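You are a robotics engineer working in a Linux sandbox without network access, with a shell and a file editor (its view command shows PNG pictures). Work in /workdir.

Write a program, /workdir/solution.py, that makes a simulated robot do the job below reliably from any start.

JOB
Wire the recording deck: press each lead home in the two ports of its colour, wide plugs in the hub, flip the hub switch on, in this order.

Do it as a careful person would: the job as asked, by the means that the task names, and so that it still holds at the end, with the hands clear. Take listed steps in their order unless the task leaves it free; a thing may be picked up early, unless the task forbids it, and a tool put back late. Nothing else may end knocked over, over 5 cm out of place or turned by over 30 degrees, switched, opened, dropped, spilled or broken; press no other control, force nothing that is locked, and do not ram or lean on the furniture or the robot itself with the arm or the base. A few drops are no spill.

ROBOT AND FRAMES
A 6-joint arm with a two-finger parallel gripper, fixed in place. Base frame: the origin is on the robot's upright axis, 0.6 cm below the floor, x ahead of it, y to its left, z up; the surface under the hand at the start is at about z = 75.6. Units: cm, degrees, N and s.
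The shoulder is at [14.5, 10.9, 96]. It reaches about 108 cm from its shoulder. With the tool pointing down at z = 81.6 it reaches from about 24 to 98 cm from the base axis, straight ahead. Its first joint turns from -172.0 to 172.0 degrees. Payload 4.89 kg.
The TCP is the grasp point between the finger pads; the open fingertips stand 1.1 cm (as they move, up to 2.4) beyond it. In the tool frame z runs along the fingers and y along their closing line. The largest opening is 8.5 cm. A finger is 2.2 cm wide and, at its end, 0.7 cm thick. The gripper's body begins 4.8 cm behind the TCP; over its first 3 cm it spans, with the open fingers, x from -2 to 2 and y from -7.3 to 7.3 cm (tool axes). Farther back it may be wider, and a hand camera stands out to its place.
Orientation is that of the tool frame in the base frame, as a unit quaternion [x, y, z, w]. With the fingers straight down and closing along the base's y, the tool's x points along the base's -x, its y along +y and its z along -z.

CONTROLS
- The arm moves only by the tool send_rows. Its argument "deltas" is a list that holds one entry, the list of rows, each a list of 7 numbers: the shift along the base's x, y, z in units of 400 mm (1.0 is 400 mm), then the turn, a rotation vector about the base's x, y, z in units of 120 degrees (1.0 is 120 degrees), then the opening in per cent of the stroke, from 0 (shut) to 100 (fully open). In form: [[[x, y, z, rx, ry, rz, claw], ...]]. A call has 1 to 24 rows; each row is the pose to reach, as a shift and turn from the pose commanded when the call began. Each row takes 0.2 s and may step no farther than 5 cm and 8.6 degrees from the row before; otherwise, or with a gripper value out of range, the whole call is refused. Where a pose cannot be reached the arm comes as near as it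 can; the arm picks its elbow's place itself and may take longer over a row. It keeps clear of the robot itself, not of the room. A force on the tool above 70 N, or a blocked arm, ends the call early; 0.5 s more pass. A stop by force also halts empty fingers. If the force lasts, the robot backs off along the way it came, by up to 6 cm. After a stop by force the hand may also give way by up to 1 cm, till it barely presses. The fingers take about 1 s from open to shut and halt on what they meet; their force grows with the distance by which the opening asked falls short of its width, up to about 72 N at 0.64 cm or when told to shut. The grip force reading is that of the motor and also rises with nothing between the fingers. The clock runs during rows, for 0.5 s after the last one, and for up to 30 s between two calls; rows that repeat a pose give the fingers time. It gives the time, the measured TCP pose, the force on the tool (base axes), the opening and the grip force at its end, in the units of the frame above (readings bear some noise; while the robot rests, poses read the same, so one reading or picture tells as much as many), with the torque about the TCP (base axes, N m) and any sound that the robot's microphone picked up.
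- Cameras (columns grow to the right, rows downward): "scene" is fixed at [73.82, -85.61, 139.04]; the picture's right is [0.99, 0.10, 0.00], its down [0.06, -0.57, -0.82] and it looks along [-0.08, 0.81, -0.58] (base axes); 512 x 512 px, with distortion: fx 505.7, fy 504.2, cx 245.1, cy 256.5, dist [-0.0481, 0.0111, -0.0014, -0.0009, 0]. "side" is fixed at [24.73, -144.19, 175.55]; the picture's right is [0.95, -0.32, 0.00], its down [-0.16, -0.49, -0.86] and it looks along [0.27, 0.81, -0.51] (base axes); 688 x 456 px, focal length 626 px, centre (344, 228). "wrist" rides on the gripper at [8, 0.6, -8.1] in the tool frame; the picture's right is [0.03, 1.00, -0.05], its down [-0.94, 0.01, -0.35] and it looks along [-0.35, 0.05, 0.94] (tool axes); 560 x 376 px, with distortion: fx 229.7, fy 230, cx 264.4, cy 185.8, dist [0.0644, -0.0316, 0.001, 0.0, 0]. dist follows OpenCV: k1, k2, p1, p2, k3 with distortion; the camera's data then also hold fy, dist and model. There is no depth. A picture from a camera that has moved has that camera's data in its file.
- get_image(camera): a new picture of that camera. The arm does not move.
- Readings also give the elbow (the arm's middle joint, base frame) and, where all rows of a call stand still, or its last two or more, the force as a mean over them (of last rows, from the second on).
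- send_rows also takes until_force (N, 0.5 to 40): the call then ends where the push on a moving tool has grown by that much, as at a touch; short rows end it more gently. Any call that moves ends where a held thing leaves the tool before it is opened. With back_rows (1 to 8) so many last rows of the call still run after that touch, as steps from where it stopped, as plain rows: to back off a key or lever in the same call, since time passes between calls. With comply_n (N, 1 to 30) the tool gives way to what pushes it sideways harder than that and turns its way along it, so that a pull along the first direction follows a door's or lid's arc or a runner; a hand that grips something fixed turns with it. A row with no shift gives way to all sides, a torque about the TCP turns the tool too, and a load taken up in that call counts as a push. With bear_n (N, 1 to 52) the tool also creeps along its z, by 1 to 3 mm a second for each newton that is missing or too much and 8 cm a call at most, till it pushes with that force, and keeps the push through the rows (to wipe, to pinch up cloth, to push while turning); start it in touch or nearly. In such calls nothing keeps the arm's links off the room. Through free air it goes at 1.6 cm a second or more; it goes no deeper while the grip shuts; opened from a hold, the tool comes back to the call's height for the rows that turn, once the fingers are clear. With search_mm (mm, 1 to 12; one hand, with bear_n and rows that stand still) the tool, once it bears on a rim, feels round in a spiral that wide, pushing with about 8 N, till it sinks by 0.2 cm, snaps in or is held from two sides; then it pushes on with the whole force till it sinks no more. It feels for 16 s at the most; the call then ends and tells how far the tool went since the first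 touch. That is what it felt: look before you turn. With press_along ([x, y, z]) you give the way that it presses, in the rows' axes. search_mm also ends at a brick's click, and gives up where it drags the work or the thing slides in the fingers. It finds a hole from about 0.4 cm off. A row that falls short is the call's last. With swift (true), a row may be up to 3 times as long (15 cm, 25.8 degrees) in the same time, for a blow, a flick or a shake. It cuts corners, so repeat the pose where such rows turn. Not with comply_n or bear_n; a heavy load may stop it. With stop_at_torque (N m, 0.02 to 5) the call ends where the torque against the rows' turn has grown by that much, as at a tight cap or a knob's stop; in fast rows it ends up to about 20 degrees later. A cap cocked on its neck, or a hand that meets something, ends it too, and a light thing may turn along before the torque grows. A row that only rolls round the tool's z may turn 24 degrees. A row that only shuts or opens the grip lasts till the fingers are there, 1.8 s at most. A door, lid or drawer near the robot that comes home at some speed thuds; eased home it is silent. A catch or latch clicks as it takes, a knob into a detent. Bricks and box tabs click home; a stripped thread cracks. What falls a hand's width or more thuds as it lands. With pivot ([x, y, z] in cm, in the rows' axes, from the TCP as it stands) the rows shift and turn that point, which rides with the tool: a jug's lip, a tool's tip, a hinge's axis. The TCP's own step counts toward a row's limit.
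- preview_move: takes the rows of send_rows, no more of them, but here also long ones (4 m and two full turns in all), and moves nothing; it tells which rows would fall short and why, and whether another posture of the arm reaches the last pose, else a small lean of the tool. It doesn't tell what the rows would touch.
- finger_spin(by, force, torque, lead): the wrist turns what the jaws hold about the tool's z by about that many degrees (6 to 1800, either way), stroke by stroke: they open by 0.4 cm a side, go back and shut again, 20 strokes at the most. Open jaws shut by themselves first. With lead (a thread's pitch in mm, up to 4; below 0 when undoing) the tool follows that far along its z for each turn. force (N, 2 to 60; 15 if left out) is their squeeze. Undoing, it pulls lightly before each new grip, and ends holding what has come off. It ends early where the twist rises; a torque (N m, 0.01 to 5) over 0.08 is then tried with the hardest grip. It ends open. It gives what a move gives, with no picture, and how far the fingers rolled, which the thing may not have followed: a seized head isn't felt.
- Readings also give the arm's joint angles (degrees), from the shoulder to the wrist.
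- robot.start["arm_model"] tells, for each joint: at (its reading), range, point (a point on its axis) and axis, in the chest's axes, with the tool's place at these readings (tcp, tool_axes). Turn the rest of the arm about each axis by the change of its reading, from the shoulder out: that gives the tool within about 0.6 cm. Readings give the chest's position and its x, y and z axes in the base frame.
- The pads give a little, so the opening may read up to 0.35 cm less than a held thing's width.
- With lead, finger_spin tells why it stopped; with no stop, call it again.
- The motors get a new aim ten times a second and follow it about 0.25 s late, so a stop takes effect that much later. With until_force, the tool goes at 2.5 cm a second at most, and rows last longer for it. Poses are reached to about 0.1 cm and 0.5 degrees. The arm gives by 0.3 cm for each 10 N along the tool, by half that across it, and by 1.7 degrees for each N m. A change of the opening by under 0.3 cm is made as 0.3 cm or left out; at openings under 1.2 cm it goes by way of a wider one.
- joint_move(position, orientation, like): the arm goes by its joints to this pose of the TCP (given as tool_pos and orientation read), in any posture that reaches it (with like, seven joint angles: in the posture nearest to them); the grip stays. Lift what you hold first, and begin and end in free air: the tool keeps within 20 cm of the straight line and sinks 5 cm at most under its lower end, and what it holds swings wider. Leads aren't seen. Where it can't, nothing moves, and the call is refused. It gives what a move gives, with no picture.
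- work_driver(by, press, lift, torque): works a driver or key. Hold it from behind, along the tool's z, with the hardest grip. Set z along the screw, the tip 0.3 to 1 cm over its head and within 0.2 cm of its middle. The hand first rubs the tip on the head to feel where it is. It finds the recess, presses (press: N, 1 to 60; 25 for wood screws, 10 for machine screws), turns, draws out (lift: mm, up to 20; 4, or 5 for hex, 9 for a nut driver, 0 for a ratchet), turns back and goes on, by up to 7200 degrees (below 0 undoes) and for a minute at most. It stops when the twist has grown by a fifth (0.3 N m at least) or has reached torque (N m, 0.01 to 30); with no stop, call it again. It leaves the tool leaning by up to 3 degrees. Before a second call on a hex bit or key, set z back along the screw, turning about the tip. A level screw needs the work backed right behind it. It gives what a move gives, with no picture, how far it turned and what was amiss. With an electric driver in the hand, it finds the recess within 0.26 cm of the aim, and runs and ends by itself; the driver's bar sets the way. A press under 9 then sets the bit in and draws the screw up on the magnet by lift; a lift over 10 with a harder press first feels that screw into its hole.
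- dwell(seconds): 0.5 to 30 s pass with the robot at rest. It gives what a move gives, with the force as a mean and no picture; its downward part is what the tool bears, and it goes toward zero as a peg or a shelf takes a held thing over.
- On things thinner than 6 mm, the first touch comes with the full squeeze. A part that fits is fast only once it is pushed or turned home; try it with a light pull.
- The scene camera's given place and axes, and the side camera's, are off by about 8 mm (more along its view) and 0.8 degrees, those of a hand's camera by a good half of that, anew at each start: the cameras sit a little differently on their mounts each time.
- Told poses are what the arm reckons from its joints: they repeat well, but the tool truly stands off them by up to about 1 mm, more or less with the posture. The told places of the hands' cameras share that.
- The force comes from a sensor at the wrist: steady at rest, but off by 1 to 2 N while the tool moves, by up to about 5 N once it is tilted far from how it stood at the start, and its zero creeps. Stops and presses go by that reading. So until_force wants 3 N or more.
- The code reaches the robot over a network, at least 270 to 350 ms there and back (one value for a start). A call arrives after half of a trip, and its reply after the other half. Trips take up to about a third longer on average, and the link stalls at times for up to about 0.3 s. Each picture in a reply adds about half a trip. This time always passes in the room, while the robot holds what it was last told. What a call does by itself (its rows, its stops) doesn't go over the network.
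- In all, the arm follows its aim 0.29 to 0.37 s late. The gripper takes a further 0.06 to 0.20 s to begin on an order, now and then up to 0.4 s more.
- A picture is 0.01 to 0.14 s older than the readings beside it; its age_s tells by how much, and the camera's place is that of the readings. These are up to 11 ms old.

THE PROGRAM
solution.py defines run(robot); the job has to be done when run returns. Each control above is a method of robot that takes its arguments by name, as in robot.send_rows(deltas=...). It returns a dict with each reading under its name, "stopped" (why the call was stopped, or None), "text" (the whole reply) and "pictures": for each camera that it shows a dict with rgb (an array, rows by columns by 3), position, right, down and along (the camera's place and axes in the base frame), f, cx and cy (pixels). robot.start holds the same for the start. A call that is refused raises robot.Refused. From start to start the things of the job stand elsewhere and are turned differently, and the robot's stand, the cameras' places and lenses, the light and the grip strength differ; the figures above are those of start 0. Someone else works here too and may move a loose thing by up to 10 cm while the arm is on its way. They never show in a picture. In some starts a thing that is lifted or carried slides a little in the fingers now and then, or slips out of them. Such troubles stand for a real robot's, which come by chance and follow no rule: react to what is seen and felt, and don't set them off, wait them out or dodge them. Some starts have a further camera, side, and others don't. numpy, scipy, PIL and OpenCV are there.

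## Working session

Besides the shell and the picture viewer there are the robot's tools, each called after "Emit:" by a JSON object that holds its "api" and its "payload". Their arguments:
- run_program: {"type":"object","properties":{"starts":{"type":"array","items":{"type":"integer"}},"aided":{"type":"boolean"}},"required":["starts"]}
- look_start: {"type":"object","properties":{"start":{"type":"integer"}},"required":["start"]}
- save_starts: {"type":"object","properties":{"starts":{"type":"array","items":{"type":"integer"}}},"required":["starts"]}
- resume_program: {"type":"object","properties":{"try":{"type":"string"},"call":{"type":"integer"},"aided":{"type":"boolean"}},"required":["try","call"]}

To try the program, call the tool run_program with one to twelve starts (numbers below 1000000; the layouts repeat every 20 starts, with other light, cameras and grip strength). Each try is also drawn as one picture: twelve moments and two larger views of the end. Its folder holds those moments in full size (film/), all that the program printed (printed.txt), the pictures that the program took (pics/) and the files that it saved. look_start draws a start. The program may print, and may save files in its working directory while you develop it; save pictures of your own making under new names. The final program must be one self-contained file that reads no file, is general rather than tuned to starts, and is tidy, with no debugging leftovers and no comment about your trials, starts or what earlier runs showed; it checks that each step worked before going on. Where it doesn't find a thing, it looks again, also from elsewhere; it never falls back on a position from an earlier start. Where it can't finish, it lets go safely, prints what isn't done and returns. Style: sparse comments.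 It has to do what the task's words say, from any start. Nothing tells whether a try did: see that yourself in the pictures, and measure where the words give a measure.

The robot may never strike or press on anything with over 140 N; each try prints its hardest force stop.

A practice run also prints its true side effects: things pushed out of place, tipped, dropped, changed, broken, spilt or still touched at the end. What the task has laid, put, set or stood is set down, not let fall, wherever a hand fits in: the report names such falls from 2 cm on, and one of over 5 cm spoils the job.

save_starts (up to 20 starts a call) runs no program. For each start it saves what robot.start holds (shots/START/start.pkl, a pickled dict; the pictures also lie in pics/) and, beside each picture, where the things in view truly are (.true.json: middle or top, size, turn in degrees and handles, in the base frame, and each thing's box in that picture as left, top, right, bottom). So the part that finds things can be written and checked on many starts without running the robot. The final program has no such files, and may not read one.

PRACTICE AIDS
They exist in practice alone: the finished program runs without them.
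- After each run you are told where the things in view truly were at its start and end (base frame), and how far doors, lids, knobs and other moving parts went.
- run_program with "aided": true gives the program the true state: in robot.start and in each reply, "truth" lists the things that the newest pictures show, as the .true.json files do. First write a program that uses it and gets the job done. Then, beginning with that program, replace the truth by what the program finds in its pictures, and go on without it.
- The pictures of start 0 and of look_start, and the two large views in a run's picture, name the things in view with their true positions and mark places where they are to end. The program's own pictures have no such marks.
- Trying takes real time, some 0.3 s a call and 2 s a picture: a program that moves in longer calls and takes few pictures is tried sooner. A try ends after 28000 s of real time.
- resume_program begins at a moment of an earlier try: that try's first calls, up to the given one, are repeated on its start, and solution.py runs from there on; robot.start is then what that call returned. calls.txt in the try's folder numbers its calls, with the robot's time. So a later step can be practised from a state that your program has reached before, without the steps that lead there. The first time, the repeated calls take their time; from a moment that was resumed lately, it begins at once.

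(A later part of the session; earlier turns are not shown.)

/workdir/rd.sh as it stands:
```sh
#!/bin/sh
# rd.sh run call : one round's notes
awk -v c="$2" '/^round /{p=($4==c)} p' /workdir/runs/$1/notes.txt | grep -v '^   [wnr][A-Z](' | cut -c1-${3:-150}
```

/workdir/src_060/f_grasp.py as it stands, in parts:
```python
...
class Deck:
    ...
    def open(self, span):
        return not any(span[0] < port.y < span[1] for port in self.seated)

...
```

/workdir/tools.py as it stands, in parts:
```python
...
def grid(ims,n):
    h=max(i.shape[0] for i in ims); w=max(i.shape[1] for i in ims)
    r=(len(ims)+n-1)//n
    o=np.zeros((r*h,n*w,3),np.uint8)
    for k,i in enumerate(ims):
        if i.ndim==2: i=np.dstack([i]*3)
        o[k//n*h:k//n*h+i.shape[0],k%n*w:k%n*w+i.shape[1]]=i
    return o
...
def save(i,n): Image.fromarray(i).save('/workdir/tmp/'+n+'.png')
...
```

Emit:
{"api": "run_program", "payload": {"starts": [64,65,66,67,68,69,70,71]}}

```text
start 64: the program ran to its end; ended at 2021 s after 974 calls; force stops 0; side effects: none; picture: runs/060_start64/film.png
truly, at the start (base frame, cm): red lead middle [60.5, 23.1, 77.1]; wide red plug middle [67.6, 33.0, 77.4], turned -44.0 degrees; narrow red plug middle [72.4, 20.9, 77.4], turned -92.0 degrees; yellow lead middle [51.7, 52.3, 77.1]; wide yellow plug middle [63.1, 55.3, 77.4], turned -79.0 degrees; narrow yellow plug middle [61.7, 52.1, 77.4], turned -72.0 degrees; green lead middle [60.6, 9.2, 77.4]; wide green plug middle [71.6, 6.8, 77.4], turned -119.0 degrees; narrow green plug middle [68.8, 1.6, 77.4], turned -124.0 degrees; white lead middle [56.0, 33.7, 77.1]; wide white plug middle [64.2, 39.0, 77.4], turned -78.0 degrees; narrow white plug middle [67.9, 36.0, 77.4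], turned -73.0 degrees; orange lead middle [60.2, 11.5, 77.2]; round orange plug middle [69.4, 14.7, 77.5], turned -84.0 degrees; round orange plug middle [72.2, 13.5, 77.5], turned -75.0 degrees; blue lead middle [53.1, 45.5, 77.2]
truly, at the end (base frame, cm): red lead middle [59.8, 41.0, 78.8]; wide red plug middle [71.6, 31.1, 79.3], turned 103.0 degrees; narrow red plug middle [64.6, 55.7, 79.3], turned 109.0 degrees; yellow lead middle [58.5, 39.2, 78.4]; wide yellow plug middle [70.5, 34.4, 79.3], turned 101.0 degrees; narrow yellow plug middle [66.3, 49.5, 79.3], turned 108.0 degrees; green lead middle [58.3, 38.7, 78.2]; wide green plug middle [69.8, 37.6, 79.3], turned 105.0 degrees; narrow green plug middle [68.0, 43.3, 79.3], turned 104.0 degrees; white lead middle [64.6, 16.6, 77.8]; wide white plug middle [74.3, 21.2, 79.3], turned -74.0 degrees; narrow white plug middle [75.8, 15.3, 79.3], turned -75.0 degrees; orange lead middle [65.5, 14.4, 78.1]; round orange plug middle [73.7, 24.5, 79.3], turned -74.0 degrees; round orange plug middle [77.7, 9.7, 79.3], turned -75.0 degrees; blue lead middle [67.5, 12.7, 78.2]

start 65: the program ran to its end; ended at 1547 s after 745 calls; force stops 0; side effects: none; picture: runs/060_start65/film.png
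truly, at the start (base frame, cm): red lead middle [59.5, -4.1, 75.8]; wide red plug middle [69.8, 0.9, 76.0], turned -78.0 degrees; narrow red plug middle [70.3, -3.7, 76.0], turned -71.0 degrees; yellow lead middle [60.4, 27.6, 75.8]; wide yellow plug middle [71.9, 26.7, 76.0], turned -98.0 degrees; narrow yellow plug middle [70.0, 24.4, 76.0], turned -91.0 degrees; green lead middle [59.1, -26.8, 75.8]; wide green plug middle [65.9, -21.1, 76.0], turned -83.0 degrees; narrow green plug middle [72.5, -26.5, 76.0], turned -77.0 degrees; white lead middle [62.7, 10.7, 75.8]; wide white plug middle [72.7, 4.5, 76.0], turned -140.0 degrees; narrow white plug middle [69.8, 4.3, 76.0], turned -105.0 degrees; orange lead middle [55.3, -10.3, 75.8]; round orange plug middle [66.6, -12.0, 76.1], turned -119.0 degrees; round orange plug middle [64.4, -16.0, 76.1], turned -135.0 degrees; blue lead middle [62.2, 19.6, 75.8]
truly, at the end (base frame, cm): red lead middle [65.8, 15.1, 77.5]; wide red plug middle [74.2, 2.0, 78.0], turned 87.0 degrees; narrow red plug middle [74.7, 27.7, 78.0], turned 90.0 degrees; yellow lead middle [64.2, 13.4, 77.0]; wide yellow plug middle [74.3, 5.3, 77.9], turned 88.0 degrees; narrow yellow plug middle [74.6, 21.2, 77.9], turned 89.0 degrees; green lead middle [63.7, 12.3, 76.8]; wide green plug middle [74.4, 8.7, 77.9], turned 88.0 degrees; narrow green plug middle [74.4, 14.7, 77.9], turned 88.0 degrees; white lead middle [63.0, -11.6, 76.5]; wide white plug middle [73.9, -8.3, 77.9], turned -92.0 degrees; narrow white plug middle [73.6, -14.3, 77.9], turned -92.0 degrees; orange lead middle [63.5, -13.0, 76.7]; round orange plug middle [74.2, -4.9, 78.0], turned -91.0 degrees; round orange plug middle [73.8, -20.3, 78.0], turned -92.0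 degrees; blue lead middle [65.0, -14.0, 77.0]

start 66: the program ran to its end; ended at 3373 s after 1632 calls; force stops 0; side effects: none; picture: runs/060_start66/film.png
truly, at the start (base frame, cm): red lead middle [58.8, 16.9, 76.8]; wide red plug middle [68.0, 24.8, 77.0], turned -28.0 degrees; narrow red plug middle [65.1, 22.5, 76.9], turned -36.0 degrees; yellow lead middle [51.5, 46.9, 76.9]; wide yellow plug middle [61.3, 53.1, 76.9], turned -50.0 degrees; narrow yellow plug middle [58.9, 53.0, 76.9], turned -41.0 degrees; green lead middle [55.7, 1.2, 76.7]; wide green plug middle [66.9, 1.8, 76.9], turned -96.0 degrees; narrow green plug middle [65.5, -2.0, 76.9], turned -112.0 degrees; white lead middle [53.3, 34.0, 76.7]; wide white plug middle [62.5, 35.2, 76.9], turned -126.0 degrees; narrow white plug middle [64.9, 31.2, 76.9], turned -96.0 degrees; orange lead middle [56.1, 9.3, 76.8]; round orange plug middle [64.9, 13.4, 77.0], turned -92.0 degrees; round orange plug middle [69.0, 7.1, 77.0], turned -98.0 degrees; blue lead middle [52.4, 41.9, 76.7]
truly, at the end (base frame, cm): red lead middle [58.5, 14.6, 76.8]; wide red plug middle [67.6, 21.9, 77.0], turned -44.0 degrees; narrow red plug middle [65.1, 21.2, 76.9], turned -30.0 degrees; yellow lead middle [54.4, 34.7, 78.7]; wide yellow plug middle [67.5, 30.0, 78.8], turned -83.0 degrees; narrow yellow plug middle [59.3, 43.8, 77.2], turned -170.0 degrees; green lead middle [55.7, 35.8, 77.8]; wide green plug middle [66.9, 33.3, 78.8], turned 100.0 degrees; narrow green plug middle [65.8, 39.2, 78.8], turned 100.0 degrees; white lead middle [55.2, 1.2, 76.8]; wide white plug middle [64.9, 6.7, 76.9], turned -100.0 degrees; narrow white plug middle [66.4, -0.7, 76.9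], turned -76.0 degrees; orange lead middle [58.4, -2.0, 76.8]; round orange plug middle [68.0, 3.4, 77.0], turned -82.0 degrees; round orange plug middle [70.6, -3.7, 77.0], turned -87.0 degrees; blue lead middle [56.5, -2.9, 76.7]
Not done: a round blue plug is not in its port.
Not done: a round orange plug is not in its port.
Not done: a narrow white plug is not in its port.
Not done: a wide white plug is not in its port.
Not done: a round orange plug is not in its port.
Not done: a round blue plug is not in its port.
Not done: a wide red plug is not in its port.
Not done: a narrow yellow plug is not in its port.
Not done: a narrow red plug is not in its port.
Not done: the hub is not switched on.

start 67: the program ran to its end; ended at 1817 s after 865 calls; force stops 0; side effects: none; picture: runs/060_start67/film.png
truly, at the start (base frame, cm): red lead middle [63.4, 5.5, 76.1]; wide red plug middle [75.0, 4.0, 76.1], turned -106.0 degrees; narrow red plug middle [72.6, 2.3, 76.1], turned -84.0 degrees; yellow lead middle [64.3, 35.6, 75.9]; wide yellow plug middle [73.7, 33.2, 76.1], turned -148.0 degrees; narrow yellow plug middle [73.6, 28.7, 76.1], turned -125.0 degrees; green lead middle [58.5, -19.5, 75.9]; wide green plug middle [69.3, -15.8, 76.1], turned -91.0 degrees; narrow green plug middle [68.3, -21.9, 76.1], turned -46.0 degrees; white lead middle [63.1, 10.1, 76.0]; wide white plug middle [74.1, 13.3, 76.1], turned -71.0 degrees; narrow white plug middle [73.3, 10.4, 76.1], turned -88.0 degrees; orange lead middle [59.4, -4.4, 75.9]; round orange plug middle [70.9, -3.1, 76.2], turned -100.0 degrees; round orange plug middle [68.8, -9.4, 76.2], turned -139.0 degrees; blue lead middle [64.9, 17.5, 75.9]
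truly, at the end (base frame, cm): red lead middle [67.9, 19.2, 77.6]; wide red plug middle [77.5, 7.5, 78.1], turned 93.0 degrees; narrow red plug middle [75.3, 33.0, 78.1], turned 98.0 degrees; yellow lead middle [66.4, 18.7, 77.1]; wide yellow plug middle [77.3, 10.9, 78.1], turned 94.0 degrees; narrow yellow plug middle [75.8, 26.6, 78.1], turned 96.0 degrees; green lead middle [66.1, 15.6, 76.9]; wide green plug middle [77.0, 14.2, 78.1], turned 95.0 degrees; narrow green plug middle [76.3, 20.2, 78.1], turned 94.0 degrees; white lead middle [67.9, -6.6, 77.1]; wide white plug middle [78.4, -2.7, 78.1], turned -85.0 degrees; narrow white plug middle [78.8, -8.7, 78.1], turned -85.0 degrees; orange lead middle [68.9, -8.8, 77.3]; round orange plug middle [78.4, 0.7, 78.1], turned -85.0 degrees; round orange plug middle [79.6, -14.7, 78.1], turned -85.0 degrees; blue lead middle [70.2, -9.4, 77.7]

start 68: the program ran to its end; ended at 1667 s after 783 calls; force stops 0; side effects: none; picture: runs/060_start68/film.png
truly, at the start (base frame, cm): red lead middle [65.5, -3.9, 77.4]; wide red plug middle [75.5, -8.9, 77.6], turned -137.0 degrees; narrow red plug middle [71.2, -13.9, 77.6], turned -135.0 degrees; yellow lead middle [69.6, 17.4, 77.5]; wide yellow plug middle [81.0, 19.6, 77.6], turned -54.0 degrees; narrow yellow plug middle [77.3, 21.6, 77.6], turned -34.0 degrees; green lead middle [58.1, -32.3, 77.3]; wide green plug middle [64.4, -23.1, 77.6], turned -56.0 degrees; narrow green plug middle [71.0, -33.8, 77.6], turned -91.0 degrees; white lead middle [66.8, 5.2, 77.4]; wide white plug middle [76.7, -1.3, 77.6], turned -136.0 degrees; narrow white plug middle [73.6, -1.3, 77.6], turned -107.0 degrees; orange lead middle [59.4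, -17.5, 77.4]; round orange plug middle [70.1, -19.2, 77.7], turned -107.0 degrees; round orange plug middle [70.3, -21.0, 77.7], turned -100.0 degrees; blue lead middle [63.5, 15.0, 77.6]
truly, at the end (base frame, cm): red lead middle [71.3, 9.5, 79.0]; wide red plug middle [77.3, -4.7, 79.6], turned 78.0 degrees; narrow red plug middle [82.1, 20.5, 79.6], turned 81.0 degrees; yellow lead middle [70.7, 8.3, 78.6]; wide yellow plug middle [77.9, -1.4, 79.6], turned -102.0 degrees; narrow yellow plug middle [80.8, 13.9, 79.6], turned -93.0 degrees; green lead middle [68.7, 7.4, 78.2]; wide green plug middle [78.6, 1.9, 79.5], turned 79.0 degrees; narrow green plug middle [79.6, 7.8, 79.5], turned 79.0 degrees; white lead middle [64.0, -16.1, 78.2]; wide white plug middle [75.3, -14.8, 79.6], turned -101.0 degrees; narrow white plug middle [74.0, -20.7, 79.6], turned -101.0 degrees; orange lead middle [64.4, -16.7, 78.2]; round orange plug middle [76.0, -11.5, 79.6], turned -101.0 degrees; round orange plug middle [73.1, -26.6, 79.6], turned -101.0 degrees; blue lead middle [65.5, -18.9, 78.7]

start 69: the program ran to its end; ended at 1597 s after 778 calls; force stops 0; side effects: none; picture: runs/060_start69/film.png
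truly, at the start (base frame, cm): red lead middle [71.4, -4.9, 75.8]; wide red plug middle [82.5, -4.6, 76.0], turned -80.0 degrees; narrow red plug middle [81.7, -7.7, 76.0], turned -96.0 degrees; yellow lead middle [74.2, 22.5, 75.8]; wide yellow plug middle [84.1, 25.0, 76.0], turned -100.0 degrees; narrow yellow plug middle [85.7, 18.3, 76.0], turned -102.0 degrees; green lead middle [62.7, -27.9, 75.8]; wide green plug middle [70.8, -26.1, 76.0], turned -105.0 degrees; narrow green plug middle [74.8, -26.4, 76.0], turned -63.0 degrees; white lead middle [70.4, 3.7, 75.8]; wide white plug middle [80.8, 5.3, 76.0], turned -100.0 degrees; narrow white plug middle [81.4, 0.7, 76.0], turned -115.0 degrees; orange lead middle [65.7, -15.5, 75.8]; round orange plug middle [77.5, -10.3, 76.1], turned -77.0 degrees; round orange plug middle [75.5, -20.3, 76.1], turned -81.0 degrees; blue lead middle [72.6, 11.5, 75.8]
truly, at the end (base frame, cm): red lead middle [79.0, 11.5, 77.5]; wide red plug middle [85.5, -2.5, 77.9], turned 80.0 degrees; narrow red plug middle [89.5, 22.9, 77.9], turned 83.0 degrees; yellow lead middle [76.9, 10.0, 76.9]; wide yellow plug middle [86.0, 0.9, 77.9], turned 79.0 degrees; narrow yellow plug middle [88.2, 16.4, 77.9], turned 86.0 degrees; green lead middle [76.4, 8.0, 76.6]; wide green plug middle [86.6, 4.2, 77.9], turned 81.0 degrees; narrow green plug middle [87.3, 10.3, 77.9], turned 77.0 degrees; white lead middle [72.6, -14.5, 76.6]; wide white plug middle [83.9, -12.6, 77.9], turned -99.0 degrees; narrow white plug middle [82.8, -18.5, 77.9], turned -100.0 degrees; orange lead middle [73.2, -15.1, 76.6]; round orange plug middle [84.7, -9.3, 77.9], turned -99.0 degrees; round orange plug middle [82.2, -24.5, 77.9], turned -99.0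 degrees; blue lead middle [74.3, -17.0, 77.0]

start 70: the program ran to its end; ended at 1953 s after 949 calls; force stops 2, the hardest at 70 N; side effects: none; picture: runs/060_start70/film.png
truly, at the start (base frame, cm): red lead middle [64.0, -1.7, 77.2]; wide red plug middle [74.0, 4.0, 77.4], turned -80.0 degrees; narrow red plug middle [74.8, -3.1, 77.4], turned -61.0 degrees; yellow lead middle [63.0, 30.4, 77.3]; wide yellow plug middle [73.6, 33.8, 77.4], turned -71.0 degrees; narrow yellow plug middle [71.1, 36.4, 77.4], turned -77.0 degrees; green lead middle [69.6, -26.1, 76.9]; wide green plug middle [72.0, -17.9, 77.4], turned -48.0 degrees; narrow green plug middle [78.2, -17.3, 77.4], turned -70.0 degrees; white lead middle [64.5, 6.3, 77.3]; wide white plug middle [75.7, 9.2, 77.4], turned -57.0 degrees; narrow white plug middle [73.4, 9.9, 77.4], turned -69.0 degrees; orange lead middle [62.7, -7.7, 77.2]; round orange plug middle [75.0, -5.9, 77.5], turned -87.0 degrees; round orange plug middle [70.7, -13.5, 77.5], turned -140.0 degrees; blue lead middle [64.6, 17.9, 77.2]
truly, at the end (base frame, cm): red lead middle [67.7, 20.1, 78.7]; wide red plug middle [78.4, 9.1, 79.3], turned 97.0 degrees; narrow red plug middle [73.9, 34.4, 79.3], turned 102.0 degrees; yellow lead middle [67.7, 18.6, 78.4]; wide yellow plug middle [77.8, 12.4, 79.3], turned -82.0 degrees; narrow yellow plug middle [75.0, 27.9, 79.3], turned -77.0 degrees; green lead middle [66.1, 18.3, 78.0]; wide green plug middle [77.3, 15.7, 79.3], turned 99.0 degrees; narrow green plug middle [76.1, 21.6, 79.3], turned 101.0 degrees; white lead middle [70.1, -5.4, 77.9]; wide white plug middle [80.2, -1.0, 79.3], turned -80.0 degrees; narrow white plug middle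 [81.1, -6.9, 79.3], turned -80.0 degrees; orange lead middle [70.9, -6.3, 77.9]; round orange plug middle [79.9, 2.4, 79.3], turned -80.0 degrees; round orange plug middle [82.5, -12.8, 79.3], turned -80.0 degrees; blue lead middle [72.6, -8.4, 78.4]

start 71: the program ran to its end; ended at 1614 s after 799 calls; force stops 0; side effects: none; picture: runs/060_start71/film.png
truly, at the start (base frame, cm): red lead middle [70.7, 13.7, 77.4]; wide red plug middle [80.1, 17.3, 77.6], turned -97.0 degrees; narrow red plug middle [82.3, 13.0, 77.6], turned -103.0 degrees; yellow lead middle [67.0, 44.3, 77.3]; wide yellow plug middle [77.0, 45.5, 77.6], turned -111.0 degrees; narrow yellow plug middle [78.0, 39.4, 77.6], turned -103.0 degrees; green lead middle [77.1, -12.1, 77.4]; wide green plug middle [84.5, -2.4, 77.6], turned -42.0 degrees; narrow green plug middle [85.1, -6.9, 77.6], turned -25.0 degrees; white lead middle [68.8, 18.8, 77.4]; wide white plug middle [78.6, 22.4, 77.6], turned -72.0 degrees; narrow white plug middle [80.1, 20.1, 77.6], turned -75.0 degrees; orange lead middle [71.2, -4.3, 77.4]; round orange plug middle [77.7, 5.7, 77.7], turned -36.0 degrees; round orange plug middle [80.5, 1.1, 77.7], turned -45.0 degrees; blue lead middle [67.7, 27.6, 77.4]
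truly, at the end (base frame, cm): red lead middle [74.9, 28.6, 79.0]; wide red plug middle [86.3, 18.1, 79.5], turned 103.0 degrees; narrow red plug middle [80.1, 43.2, 79.5], turned 104.0 degrees; yellow lead middle [73.6, 27.0, 78.6]; wide yellow plug middle [85.5, 21.4, 79.5], turned 103.0 degrees; narrow yellow plug middle [81.6, 36.8, 79.5], turned 105.0 degrees; green lead middle [73.3, 25.9, 78.3]; wide green plug middle [84.7, 24.7, 79.5], turned 102.0 degrees; narrow green plug middle [83.2, 30.5, 79.5], turned 103.0 degrees; white lead middle [78.9, 3.0, 78.1]; wide white plug middle [88.7, 8.2, 79.5], turned -76.0 degrees; narrow white plug middle [90.0, 2.3, 79.5], turned -76.0 degrees; orange lead middle [79.7, 2.4, 78.2]; round orange plug middle [88.1, 11.5, 79.5], turned -76.0 degrees; round orange plug middle [91.8, -3.4, 79.5], turned -76.0 degrees; blue lead middle [81.6, 0.2, 78.6]
Not done: the hub is not switched on.
```

```bash
cd /workdir; python sm.py 060; grep "slider\|pushed" runs/060_start*/notes.txt | cut -c9-130; python t25.py -20 060 | cut -c1-100
```

```text
060_start64 45:sDD 68:mG26f 98:mB-26 131:mO-26 164:mW-16 197:mG12 nG+J wG+J 297:mY16f nY+J wY+JJ 399:sDD 422:mR-5Hf nR+J wR+JJ 526:sDD wW+J nW+J 616:tO!landed 639:mO-15 rO+JJJ 730:sDD rOP+J rB+JJJ 850:sDD rB+JJ 925:sDD 948:end  
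060_start65 45:sDD 68:mG26f 98:mB-26 130:mO-26 nW+J 195:wWb2.7P> wW+J 260:mG12 nG+J wG+J 359:mY23f wY+J nY+J 456:mR-1f nR+J wR+J 554:rO!landed rO1.9+J rO+JJ rB+J rB+J 719:end  
060_start66 45:sDD 68:mG26f 99:mB-26 132:mO-26 165:mW-22 198:mG12 nG+J wG+J 299:wYb3.5P> wY+J 364:nY>!shut 391:nY>!shut 418:nY>!shut 445:nY1.6>!shut 472:nY1.2>!shut 499:nY2.5>!shut 526:nY1.4>!shut 553:nY2.4>!shut 580:nY0.8>!shut 607:nY2.8>!shut 634:nY3.1>!shut 661:nYc3.1> 690:nY>!shut 717:nYc3.2> 746:nY1.8>!shut 773:nY1.7>!shut 800:nY1.8>!shut 827:nYc3.1> 856:nYc3.2> 885:nY1.3>!shut 912:nYc3.2> 941:nYb2.8> 968:nYc3.1> 997:nY1.4>!shut 1024:nYb2.9> 1051:nYc3.1> 1080:nYb3.1> 1107:nYc3.1> 1136:nY2.7>!shut 1163:nYb3.0> 1190:nYc3.1> 1219:nYb2.8> 1246:nYc3.1> 1275:nYc3.1> 1304:nYb3.1> 1331:nYc3.1> 1360:nYc3.1> 1389:nYc3.2> 1418:nYc3.1> 1447:nYb3.0> 1474:nYc3.2> 1503:nYc3.2> 1532:nY2.5>!shut 1559:nYc3.2> 1588:nYc3.1> 1617:nYc3.2>  one: a narrow red plug is not in its port.
Not done: the hub is not switched on.
060_start67 45:sDD 68:mG25f 98:mB-26 131:mO-26 164:mW-12 197:mR-10f 228:mG11 nG+J wG+J 328:mY22f wY+J nY+J nR+JJ wR+J 496:mW-8 nW+J wW+J rO+J 631:rOJJJU>!pulled 680:sDD rO+J rB+J 773:rB0.9P#>!shut rB+J 839:end  
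060_start68 45:sDD 68:mG26f 99:mB-26 132:mO-24 164:mW-16 197:mG12 wG+J nG+J wY0.9P+J 335:nY>!shut nY+J 395:mR-1f nR+J wR+J wW+J nW0.9+J 562:rOb2.4> 589:rOc2.9> rO+J rO+J rB+J rB+J 757:end  
060_start69 45:sDD 68:mG26 102:mB-26 135:mO-26 nW+J wW+J 236:mG12f nG+J wG+J 333:mY20f nY+JJ 400:sDD 423:wYb3.0P> 454:wY2.6>!shut wY+J 515:mR-0f nR+J wR+J rO+J rO+J rB+J rB+J 752:end  
060_start70 45:sDD 66:sDD 87:sDD 108:sDD 129:mG26f 160:mB-26 193:mO-26 226:mW-18f 256:mG12 nG+J wG+J wYP+J 394:nY>!shut nY+J 454:mR-3Hf nR+J wR+US 558:mW-12f nW+J wW+J rO+J 691:rOb2.3> 718:rOJJJU>!pulled 766:rOJU aO+J rB+J rBP+J 901:end  
060_start71 45:sDD 68:mG23f 99:mB-26 132:mO-26 165:mW-15 wG+J nG+J 266:mY24f wY+J nY+J 364:mR8f wW+J nW+J 462:tO!landed rO+J 518:rOb2.2> rO+J rB+J rBP+J wRP+J nRP+J 729:end  Not done: the hub is not switched on.
_start64/notes.txt:  slider [ 3.37 -4.71  6.8 ] [249]
_start64/notes.txt:  pushed [-0.   -3.43  0.04] [ 0.02 -0.32 -0.7 ] ['heard: click', 'stopped in row 22: the force on the 
_start64/notes.txt:  slider [ 3.43 -7.63  6.8 ] [254]
_start65/notes.txt:  slider [ 3.37 -4.71  6.8 ] [249]
_start65/notes.txt:  pushed [ 0.04 -3.39  0.02] [0.26 1.51 0.8 ] ['heard: click', 'stopped in row 21: the force on the too
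_start65/notes.txt:  slider [ 3.36 -7.66  6.8 ] [251]
_start67/notes.txt:  slider [ 3.4 -4.7  6.8] [252]
_start67/notes.txt:  pushed [-0.03 -3.42  0.03] [-1.35  1.82 -0.1 ] ['heard: click', 'stopped in row 22: the force on the 
_start67/notes.txt:  slider [ 3.39 -7.66  6.8 ] [260]
_start68/notes.txt:  slider [ 3.42 -4.7   6.8 ] [254]
_start68/notes.txt:  pushed [ 0.02 -3.39  0.06] [-0.2   0.47 -0.6 ] ['heard: click', 'stopped in row 21: the force on the 
_start68/notes.txt:  slider [ 3.39 -7.65  6.8 ] [264]
_start69/notes.txt:  slider [ 3.42 -4.73  6.8 ] [276]
_start69/notes.txt:  pushed [ 0.03 -3.31 -0.01] [2.68 3.48 1.4 ] ['heard: click', 'stopped in row 21: the force on the too
_start69/notes.txt:  slider [ 3.49 -7.65  6.8 ] [259]
_start70/notes.txt:  slider [ 3.4  -4.76  6.8 ] [284]
_start70/notes.txt:  pushed [ 0.   -0.47  0.06] [ 0.18  2.2  -0.7 ] ['stops so far: 2, the hardest at 70 N', 'stopped in r
_start70/notes.txt:  slider [ 3.43 -4.77  6.8 ] [265]
_start70/notes.txt:  pushed [-0.06 -3.4   0.07] [-0.19  1.25  0.1 ] ['heard: click', 'stops so far: 2, the hardest at 70 N
_start70/notes.txt:  slider [ 3.43 -7.64  6.8 ] [273]
_start71/notes.txt:  slider [ 3.19 -5.05  6.8 ] [  1 400   1   1   1   1]
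_start71/notes.txt:  pushed [-0.01 -3.    0.01] [ 0.26  2.72 -0.  ] ['heard: click', 'stopped in row 20: the force on the 
_start71/notes.txt:  slider [ 3.23 -7.28  6.8 ] [375]
_start71/notes.txt:  pushed [-0.08 -0.91 -0.02] [0.94 0.9  0.9 ] ['stopped in row 12: the force on the tool changed by as 
_start71/notes.txt:  slider [ 3.27 -7.31  6.8 ] [360]
_start71/notes.txt:  pushed [ 0.06 -1.25  0.19] [-0.07 22.97  3.9 ] 
_start71/notes.txt:  slider [ 3.24 -7.32  6.8 ] [360]
-27 7 6 first [ 0.01 -0.01] last [-0.00 -0.03] F [-6.47 -0.18  0.46]
-20 9 5 first [ 0.00  0.02] last [-0.01  0.03] F [-11.04   0.02   2.29]
-14 7 7 first [-0.01 -0.03] last [-0.00 -0.01] F [-5.52  0.28  0.76]
-8 7 7 first [ 0.00  0.00] last [-0.02 -0.01] F [-7.44 -0.77  0.92]
-5 7 7 first [ 0.03 -0.03] last [-0.00 -0.02] F [-7.52 -1.06  0.52]
-2 7 6 first [ 0.01  0.02] last [-0.01 -0.03] F [-6.52 -0.50  0.54]
2 6 5 first [ 0.01 -0.04] last [-0.00 -0.01] F [-7.38 -0.08  2.01]
5 8 7 first [-0.01 -0.03] last [-0.01 -0.02] F [-7.74 -0.36  1.76]
8 8 8 first [ 0.01 -0.02] last [-0.00 -0.00] F [-8.36 -0.85  1.49]
14 8 8 first [-0.01 -0.03] last [-0.03 -0.02] F [-5.17 -0.60  0.60]
21 7 6 first [ 0.01 -0.03] last [ 0.00 -0.01] F [-3.75 -0.61  0.35]
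28 7 6 first [ 0.00 -0.04] last [ 0.01 -0.03] F [-5.17 -0.43  1.01]
-20 1 1 06067 703 [ 0.01  0.05] [-0.00  0.02] [-9.80 -0.34  1.22] [-0.01  0.01 -0.04] -0.45 -0.    0
-20 1 1 06068 653 [-0.03 -0.01] [-0.04 -0.06] [-12.15   2.63   1.38] [ 0.00  0.01  0.04] -0.15 -0.15
-20 1 1 06069 648 [-0.04  0.03] [ 0.03  0.02] [-8.05  0.17  1.07] [ 0.02  0.01 -0.06] -0.45  0.    0
-20 1 0 06070 766 [-0.03 -0.01] [-0.03  0.08] [-6.45 -0.45  1.26] [ 0.02 -0.01 -0.04] -0.45  0.    0
-20 1 1 06071 545 [ 0.02 -0.02] [ 0.02 -0.03] [-8.98 -1.54  1.11] [-0.02  0.04  0.05] -0.45 -0.    0
-20 2 1 06065 612 [ 0.05  0.04] [ 0.01  0.05] [-12.25   0.25   3.82] [ 0.06  0.03 -0.03] -0.45  0.  
-20 3 1 06064 672 [ 0.02  0.01] [ 0.00 -0.02] [-8.17  0.71  2.34] [-0.02  0.01 -0.05] -0.45 -0.    0
-20 3 0 06067 631 [-0.03  0.05] [-0.04  0.13] [-13.96   0.50   5.02] [ 0.06  0.01 -0.01] -0.45  0.  
-20 3 0 06070 718 [ 0.06  0.03] [-0.06  0.09] [-19.57  -1.75   3.36] [ 0.03  0.04 -0.02] -0.45 -0.  
```

```bash
cd /workdir && for c in 299 330 364 391 418 690; do ./rd.sh 060_start66 $c 130 | grep -v "shift\|plan"; done; grep " shut" runs/060_start66/notes.txt | awk '{printf "%s ",$2}'; echo; ./rd.sh 060_start68 335 130; ./rd.sh 060_start70 394 130; python - <<'E'
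from tools import *
import glob,re
ims=[]
for s,c in ((66,364),(66,391),(66,418),(66,445),(66,690),(66,1617),(68,335),(70,394)):
    for kind in ('grasp',):
        f=[f for f in sorted(glob.glob(f'runs/060_start{s}/d*_{kind}.jpg')) if int(re.search(r'/d(\d+)',f)[1])>c][0]
        im=np.array(Image.open(f)); cv2.putText(im,f'{s} {c}',(3,14),0,.5,(255,255,255)); ims.append(im)
a=grid(ims,4)
b=grid([np.array(Image.open(f'runs/060_start66/d{c:04d}_round.jpg'))[:,200:] for c in (364,445,827,1617)],2)
save(np.vstack([a,b]),'a')
E
```

```text
round 8 call 299 t 667 seated 2 latched 2 slid -0.6 0.1 room 1.7
   wide [-4.05 27.05  0.45] 22 score 0.72 grasp 3.8 cost 4.3
   narrow [-5.76 28.15  0.45] 39 score 0.64 grasp 3.4 cost 4.5
  -> wide yellow to 5.1
   close [ 0.03  0.   -0.  ] 0 0.73
   grasp cost 3.49 firm False body True gap 3.08 PART [-1.5 -1.1  1. ] [ 1.59 -0.35  0.11] skew -25 lean 2 z 0.45 
   landed [ 0.02 -0.01 -0.07] 
   landed [ 0.04 -0.01 -0.05] 
   shut 1.87 85.3 
   aside [-7.25 21.75] 1
   carried [ 0.4   1.34 -0.89] 1.87 
round 9 call 330 t 734 seated 2 latched 2 slid -0.6 0.1 room 1.7
   wide [-7.2  21.94  0.45] -8 score 0.91 grasp 0.1 cost 0.6
   narrow [-7.4  28.17  0.45] 36 score 0.88 grasp 0.1 cost 7.1
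  -> wide yellow to 5.1
   close [0.04 0.   0.01] 1 0.78
   grasp cost 0.09 firm True body True gap 2.74 [-0.15  0.    0.22] skew 0 lean 8 z 0.46 
   landed [-0.03 -0.02 -0.01] 
   shut 1.69 85.6 
   carried [ 0.5   1.3  -0.83] 1.69 
   held [0.02 0.02 0.01] pitch -2.4 score 0.72 kept 0.70 
      -0.85 [-0.79 -0.06  0.03] [-0.31  1.09 -0.5 ] 1.69 
      -0.55 [-0.67 -0.04  0.05] [-3.58  1.9   0.06] 1.69 
      -0.25 [-0.46 -0.05  0.05] [-8.78 -0.18  2.02] 1.69 
      jab -0.72 [ 0.05 -0.03  0.  ] [-9.58  0.33  1.8 ] ['heard: snap']
round 10 call 364 t 805 seated 3 latched 3 slid -0.6 0.1 room 1.7
   narrow [-8.61 22.68  0.68] 45 score 0.83 grasp 0.0 cost 0.0
  -> narrow yellow to 21.0
   close [-0.08  0.03  0.01] 1 0.67
   grasp cost 0.00 firm True body True gap 2.34 [-0.45  0.    0.22] skew -0 lean 8 z 0.69 
   landed [-0.06 -0.01  0.03] 
   shut 1.56 86.2 
   aside [-5.75 19.5 ] 1
   carried [ 0.61  1.41 -0.7 ] 1.56 
   FAILED
round 11 call 391 t 857 seated 3 latched 3 slid -0.6 0.1 room 1.7
   narrow [-5.9  19.94  0.45] 29 score 0.67 grasp 0.0 cost 0.5
  -> narrow yellow to 21.0
   close [0.26 0.02 0.  ] 0 0.38
   grasp cost 0.04 firm True body True gap 2.34 [-0.45 -0.    0.22] skew 0 lean 8 z 0.45 
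   landed [0.05 0.01 0.04] 
   shut 0.91 85.7 
   aside [-8. 24.] 1
   carried [ 0.51  0.98 -0.76] 0.88 
   FAILED
round 12 call 418 t 911 seated 3 latched 3 slid -0.6 0.1 room 1.7
   narrow [-6.89 22.04  0.45] 43 score 0.66 grasp 0.6 cost 1.6
  -> narrow yellow to 21.0
   close [ 0.11  0.02 -0.  ] 0 0.47
   grasp cost 0.58 firm True body True gap 2.34 [-0.45 -0.    0.22] skew -0 lean 8 z 0.45 
   landed [ 0.05  0.03 -0.04] 
   shut 0.88 85.2 
   aside [-11.  24.] 1
   carried [ 0.39  1.42 -0.39] 0.88 
   FAILED
round 22 call 690 t 1460 seated 3 latched 3 slid -0.6 0.1 room 1.7
   seat yellow 5.1 [-0.15  0.04 -0.  ] 0.64 [0.99 0.99 0.99]
   narrow [-13.27  25.48   0.45] 50 score 0.59 grasp 0.0 cost 5.6
  -> narrow yellow to 21.0
   close [ 0.15 -0.07  0.  ] -3 0.41
   grasp cost 0.06 firm True body True gap 2.34 [-0.45 -0.    0.22] skew -0 lean 8 z 0.45 
   landed [0.07 0.01 0.05] 
   shut 0.88 85.8 
   aside [-8.75 24.  ] 1
   carried [-0.22  1.82  0.13] 0.88 
   FAILED
6.6 0.13 0.21 0.23 0.21 0.23 1.27 1.72 1.87 1.69 1.56 0.91 0.88 0.91 0.88 1.48 0.91 0.91 0.88 0.91 0.91 0.16 0.88 0.16 0.91 0.91 0.88 0.13 0.08 0.91 0.08 0.88 0.13 0.88 0.91 0.21 0.91 0.16 0.91 0.91 0.21 0.88 0.23 0.21 0.91 0.21 0.21 0.23 0.21 0.88 0.23 0.21 0.91 0.16 0.23 0.23 
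round 9 call 335 t 753 seated 3 latched 3 slid -0.6 0.2 room 1.6
  plan 1.4 B[-31,-22]2 O[-29,-20]2 R[-11,4]2 W[-20,-11]2 Y[5,24]1
   narrow [-7.44 22.95  0.45] 60 score 0.50 grasp 0.0 cost 0.0
  -> narrow yellow to 21.0
   close [ 0.47 -0.08  0.  ] -2 0.37
   grasp cost 0.02 firm True body True gap 2.34 [-0.45 -0.    0.22] skew 0 lean 8 z 0.45 
   landed [ 0.08  0.01 -0.  ] 
   shut 0.94 47.0 
   aside [-5.75 18.75] 1
   carried [-0.22 -0.19  0.43] 0.94 
   FAILED
  shift [0. 0. 0.] [ 0.  0. -0.] 24 22
round 12 call 394 t 837 seated 3 latched 3 slid -0.2 -0.7 room -0.0
  plan 2.3 B[-30,-21]2 O[-34,-23]2 R[-11,-2]2 W[-21,-12]2 Y[6,27]1
   narrow [-5.69 26.07  0.45] 52 score 0.61 grasp 0.0 cost 0.1
  -> narrow yellow to 21.0
   close [0.14 0.1  0.  ] 2 0.61
   grasp cost 0.05 firm True body True gap 2.34 [-0.45 -0.    0.22] skew 0 lean 8 z 0.45 
   landed [-0.   -0.04  0.12] 
   shut 0.92 88.6 
   aside [-5.75 20.25] 1
   carried [-0.4   0.25  0.44] 0.88 
   FAILED
  shift [0. 0. 0.] [-0.  0.  0.] 36 17
```

View /workdir/tmp/a.png

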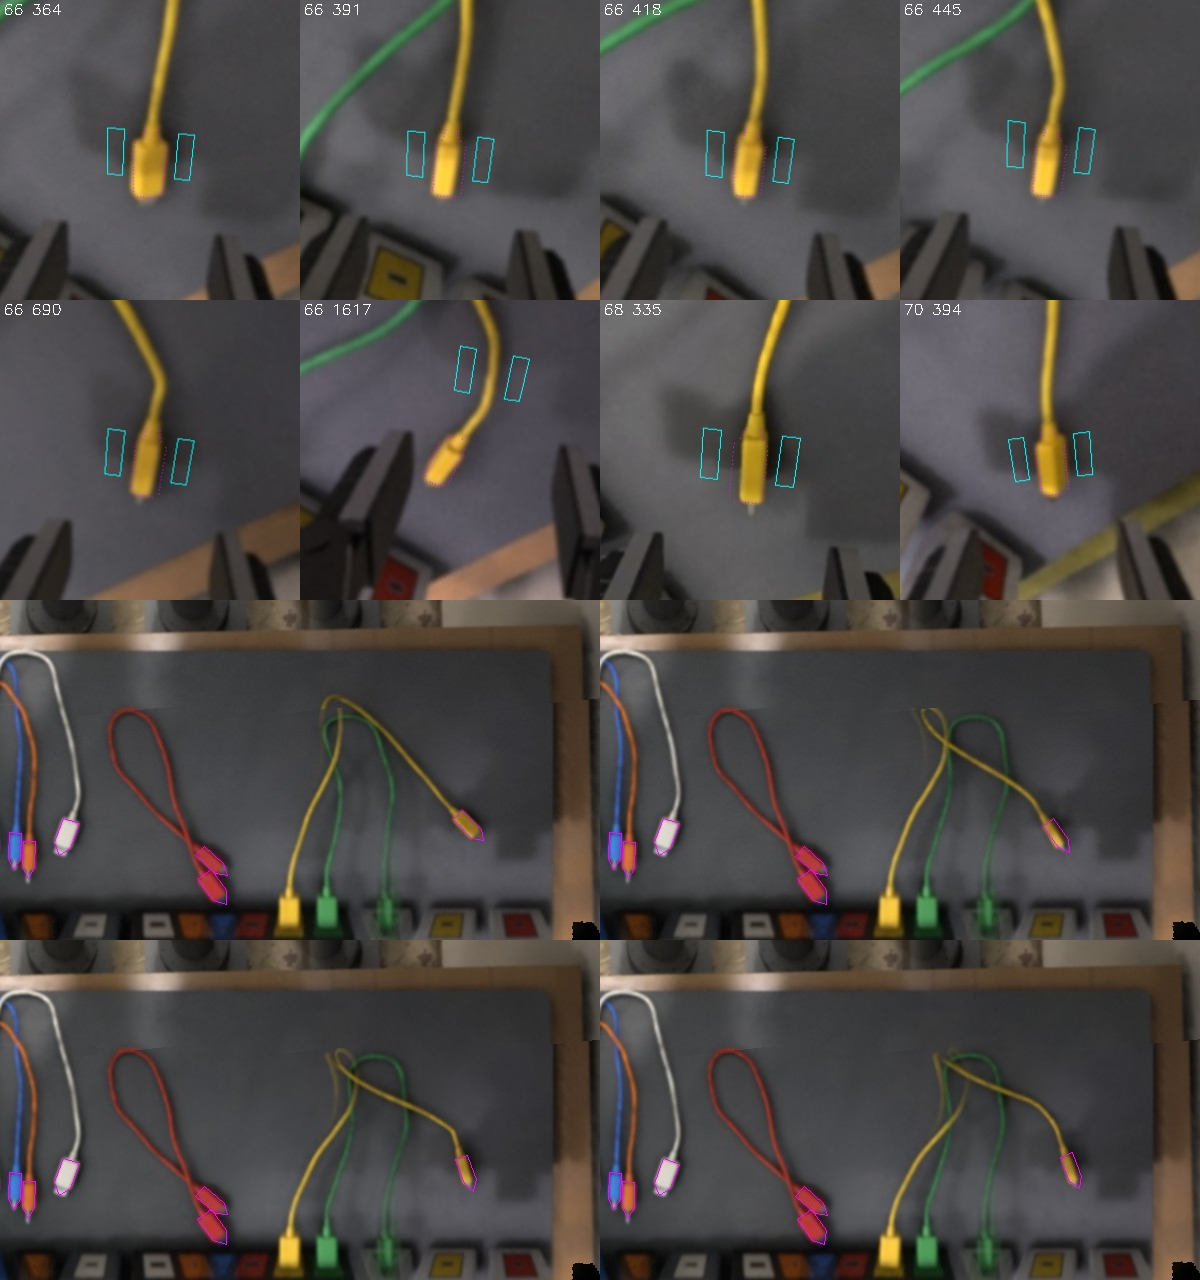

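```bash
cd /workdir && grep -l "rolled" src_*/*.py; grep -c "rolled" runs/*/notes.txt | grep -v ":0"; f=$(grep -l "rolled" src_*/g_job.py | tail -1); grep -B22 -A6 "rolled" $f | head -70; python - <<'E'
import glob,re
for d in sorted(glob.glob('/workdir/runs/*/notes.txt')):
    t=open(d).read(); out=[]
    for r in re.split(r'\nround ',t)[1:]:
        m=re.search(r'-> (wide|narrow) (\w+) to',r); s=re.search(r'shut (\S+)',r)
        if m and s and 'firm True' in r: out.append((m[1][0]+m[2][0].upper(),float(s[1]),'rolled' in r,r.split()[2]))
    bad={k for k,o,_,_ in out if abs(o-(1.7 if k[0]=='w' else 1.3))>.1 and o>.6}
    for k in bad: print(d.split('/')[-2],k,' '.join(f'{o}'+'R'*R for q,o,R,c in out if q==k)[:90])
E
```

```text
src_015/f_grasp.py
src_015/g_job.py
src_018/f_grasp.py
src_049/g_job.py
runs/013_start1/notes.txt:3
runs/013_start6/notes.txt:1
runs/015_start0/notes.txt:13
runs/015_start4/notes.txt:4
        stopped = arm.move(here.shifted(x=-1.8), step=0.25, rest=2, until_force=7)
        note('   pulled', arm.pose.p - here.p, arm.force, extra(arm.reply)) #DEV
        fast = arm.holding and (stopped or arm.force[0] > 3.5)
        if fast:
            arm.move(here, step=0.25)
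        return fast

    def leave(self, port, latched):
        """Lets go of the plug if it has snapped home since this count, or holds; True if so."""
        arm = self.arm
        if arm.latched <= latched and not self.resists():
            return False
        arm.move(arm.pose)
        self.release()
        self.deck.seated.add(port)
        if arm.latched > latched:
            self.deck.snapped.add(port)
        return True

    def press_again(self, port, depth):
        """Takes a new grip of a plug that stands this deep in its port; it ends at home or on the deck."""
        latched, gap = self.arm.latched, 2 * port.kind.half_width + 0.8
        home, rolled = (seat(port) * Pose(R=rot("x", roll * by_wall(port))) * hand_at((-0.45, 0), -0.45, 0, 8)
                        for roll in (1, WALL_ROLL))
        if self.descend(rolled.shifted(x=depth), gap, 0.3):
            self.arm.move(home.shifted(x=depth), gap=gap - 0.4, until_force=5)
            if self.shut():
                if depth < -0.35 or not self.resists() or port not in self.deck.snapped:
                    self.push(port, home)
                if not self.leave(port, latched):
                    self.carry(Pose((CARRY_X, min(port.y, 25), home.p[2]), home.R))
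007_start6 nG 1.29 1.41
007_start8 wR 1.77 1.87 1.72
013_start1 nY 1.32 0.92R 0.92R 0.92R 1.32 1.32 1.32 1.36 1.32 1.32
013_start5 nG 1.28 1.28 1.52
015_start0 wY 0.88R 0.88R 0.92R 0.88R 0.88R 0.88R 0.88R
015_start0 nY 0.92R 0.88R 0.92R 0.88R 0.88R 0.88 0.88R
015_start1 nR 1.32 0.92 1.27 0.92 0.92 1.32 1.32 1.27
015_start4 wG 0.91R 1.88
015_start4 nG 1.31 0.87R 0.91R 0.91R 1.31
016_start0 wY 0.88
016_start0 nY 0.88 0.88
018_start4 wY 1.92 1.88 1.88 1.88 1.92 1.88 1.92 1.92 1.92 1.92
038_start30 nY 1.55 1.33
045_start32 nY 0.92 0.87 1.32
049_start46 nY 0.88 1.27
057_start50 nY 1.51 0.89 1.32
060_start66 nY 1.56 0.91 0.88 0.91 0.88 1.48 0.91 0.91 0.88 0.91 0.91 0.88 0.91 0.91 0.88 0.91 0.88 0.91 
060_start68 nY 0.94 1.3
060_start69 wY 1.81 1.67
060_start70 nY 0.92 1.28
```

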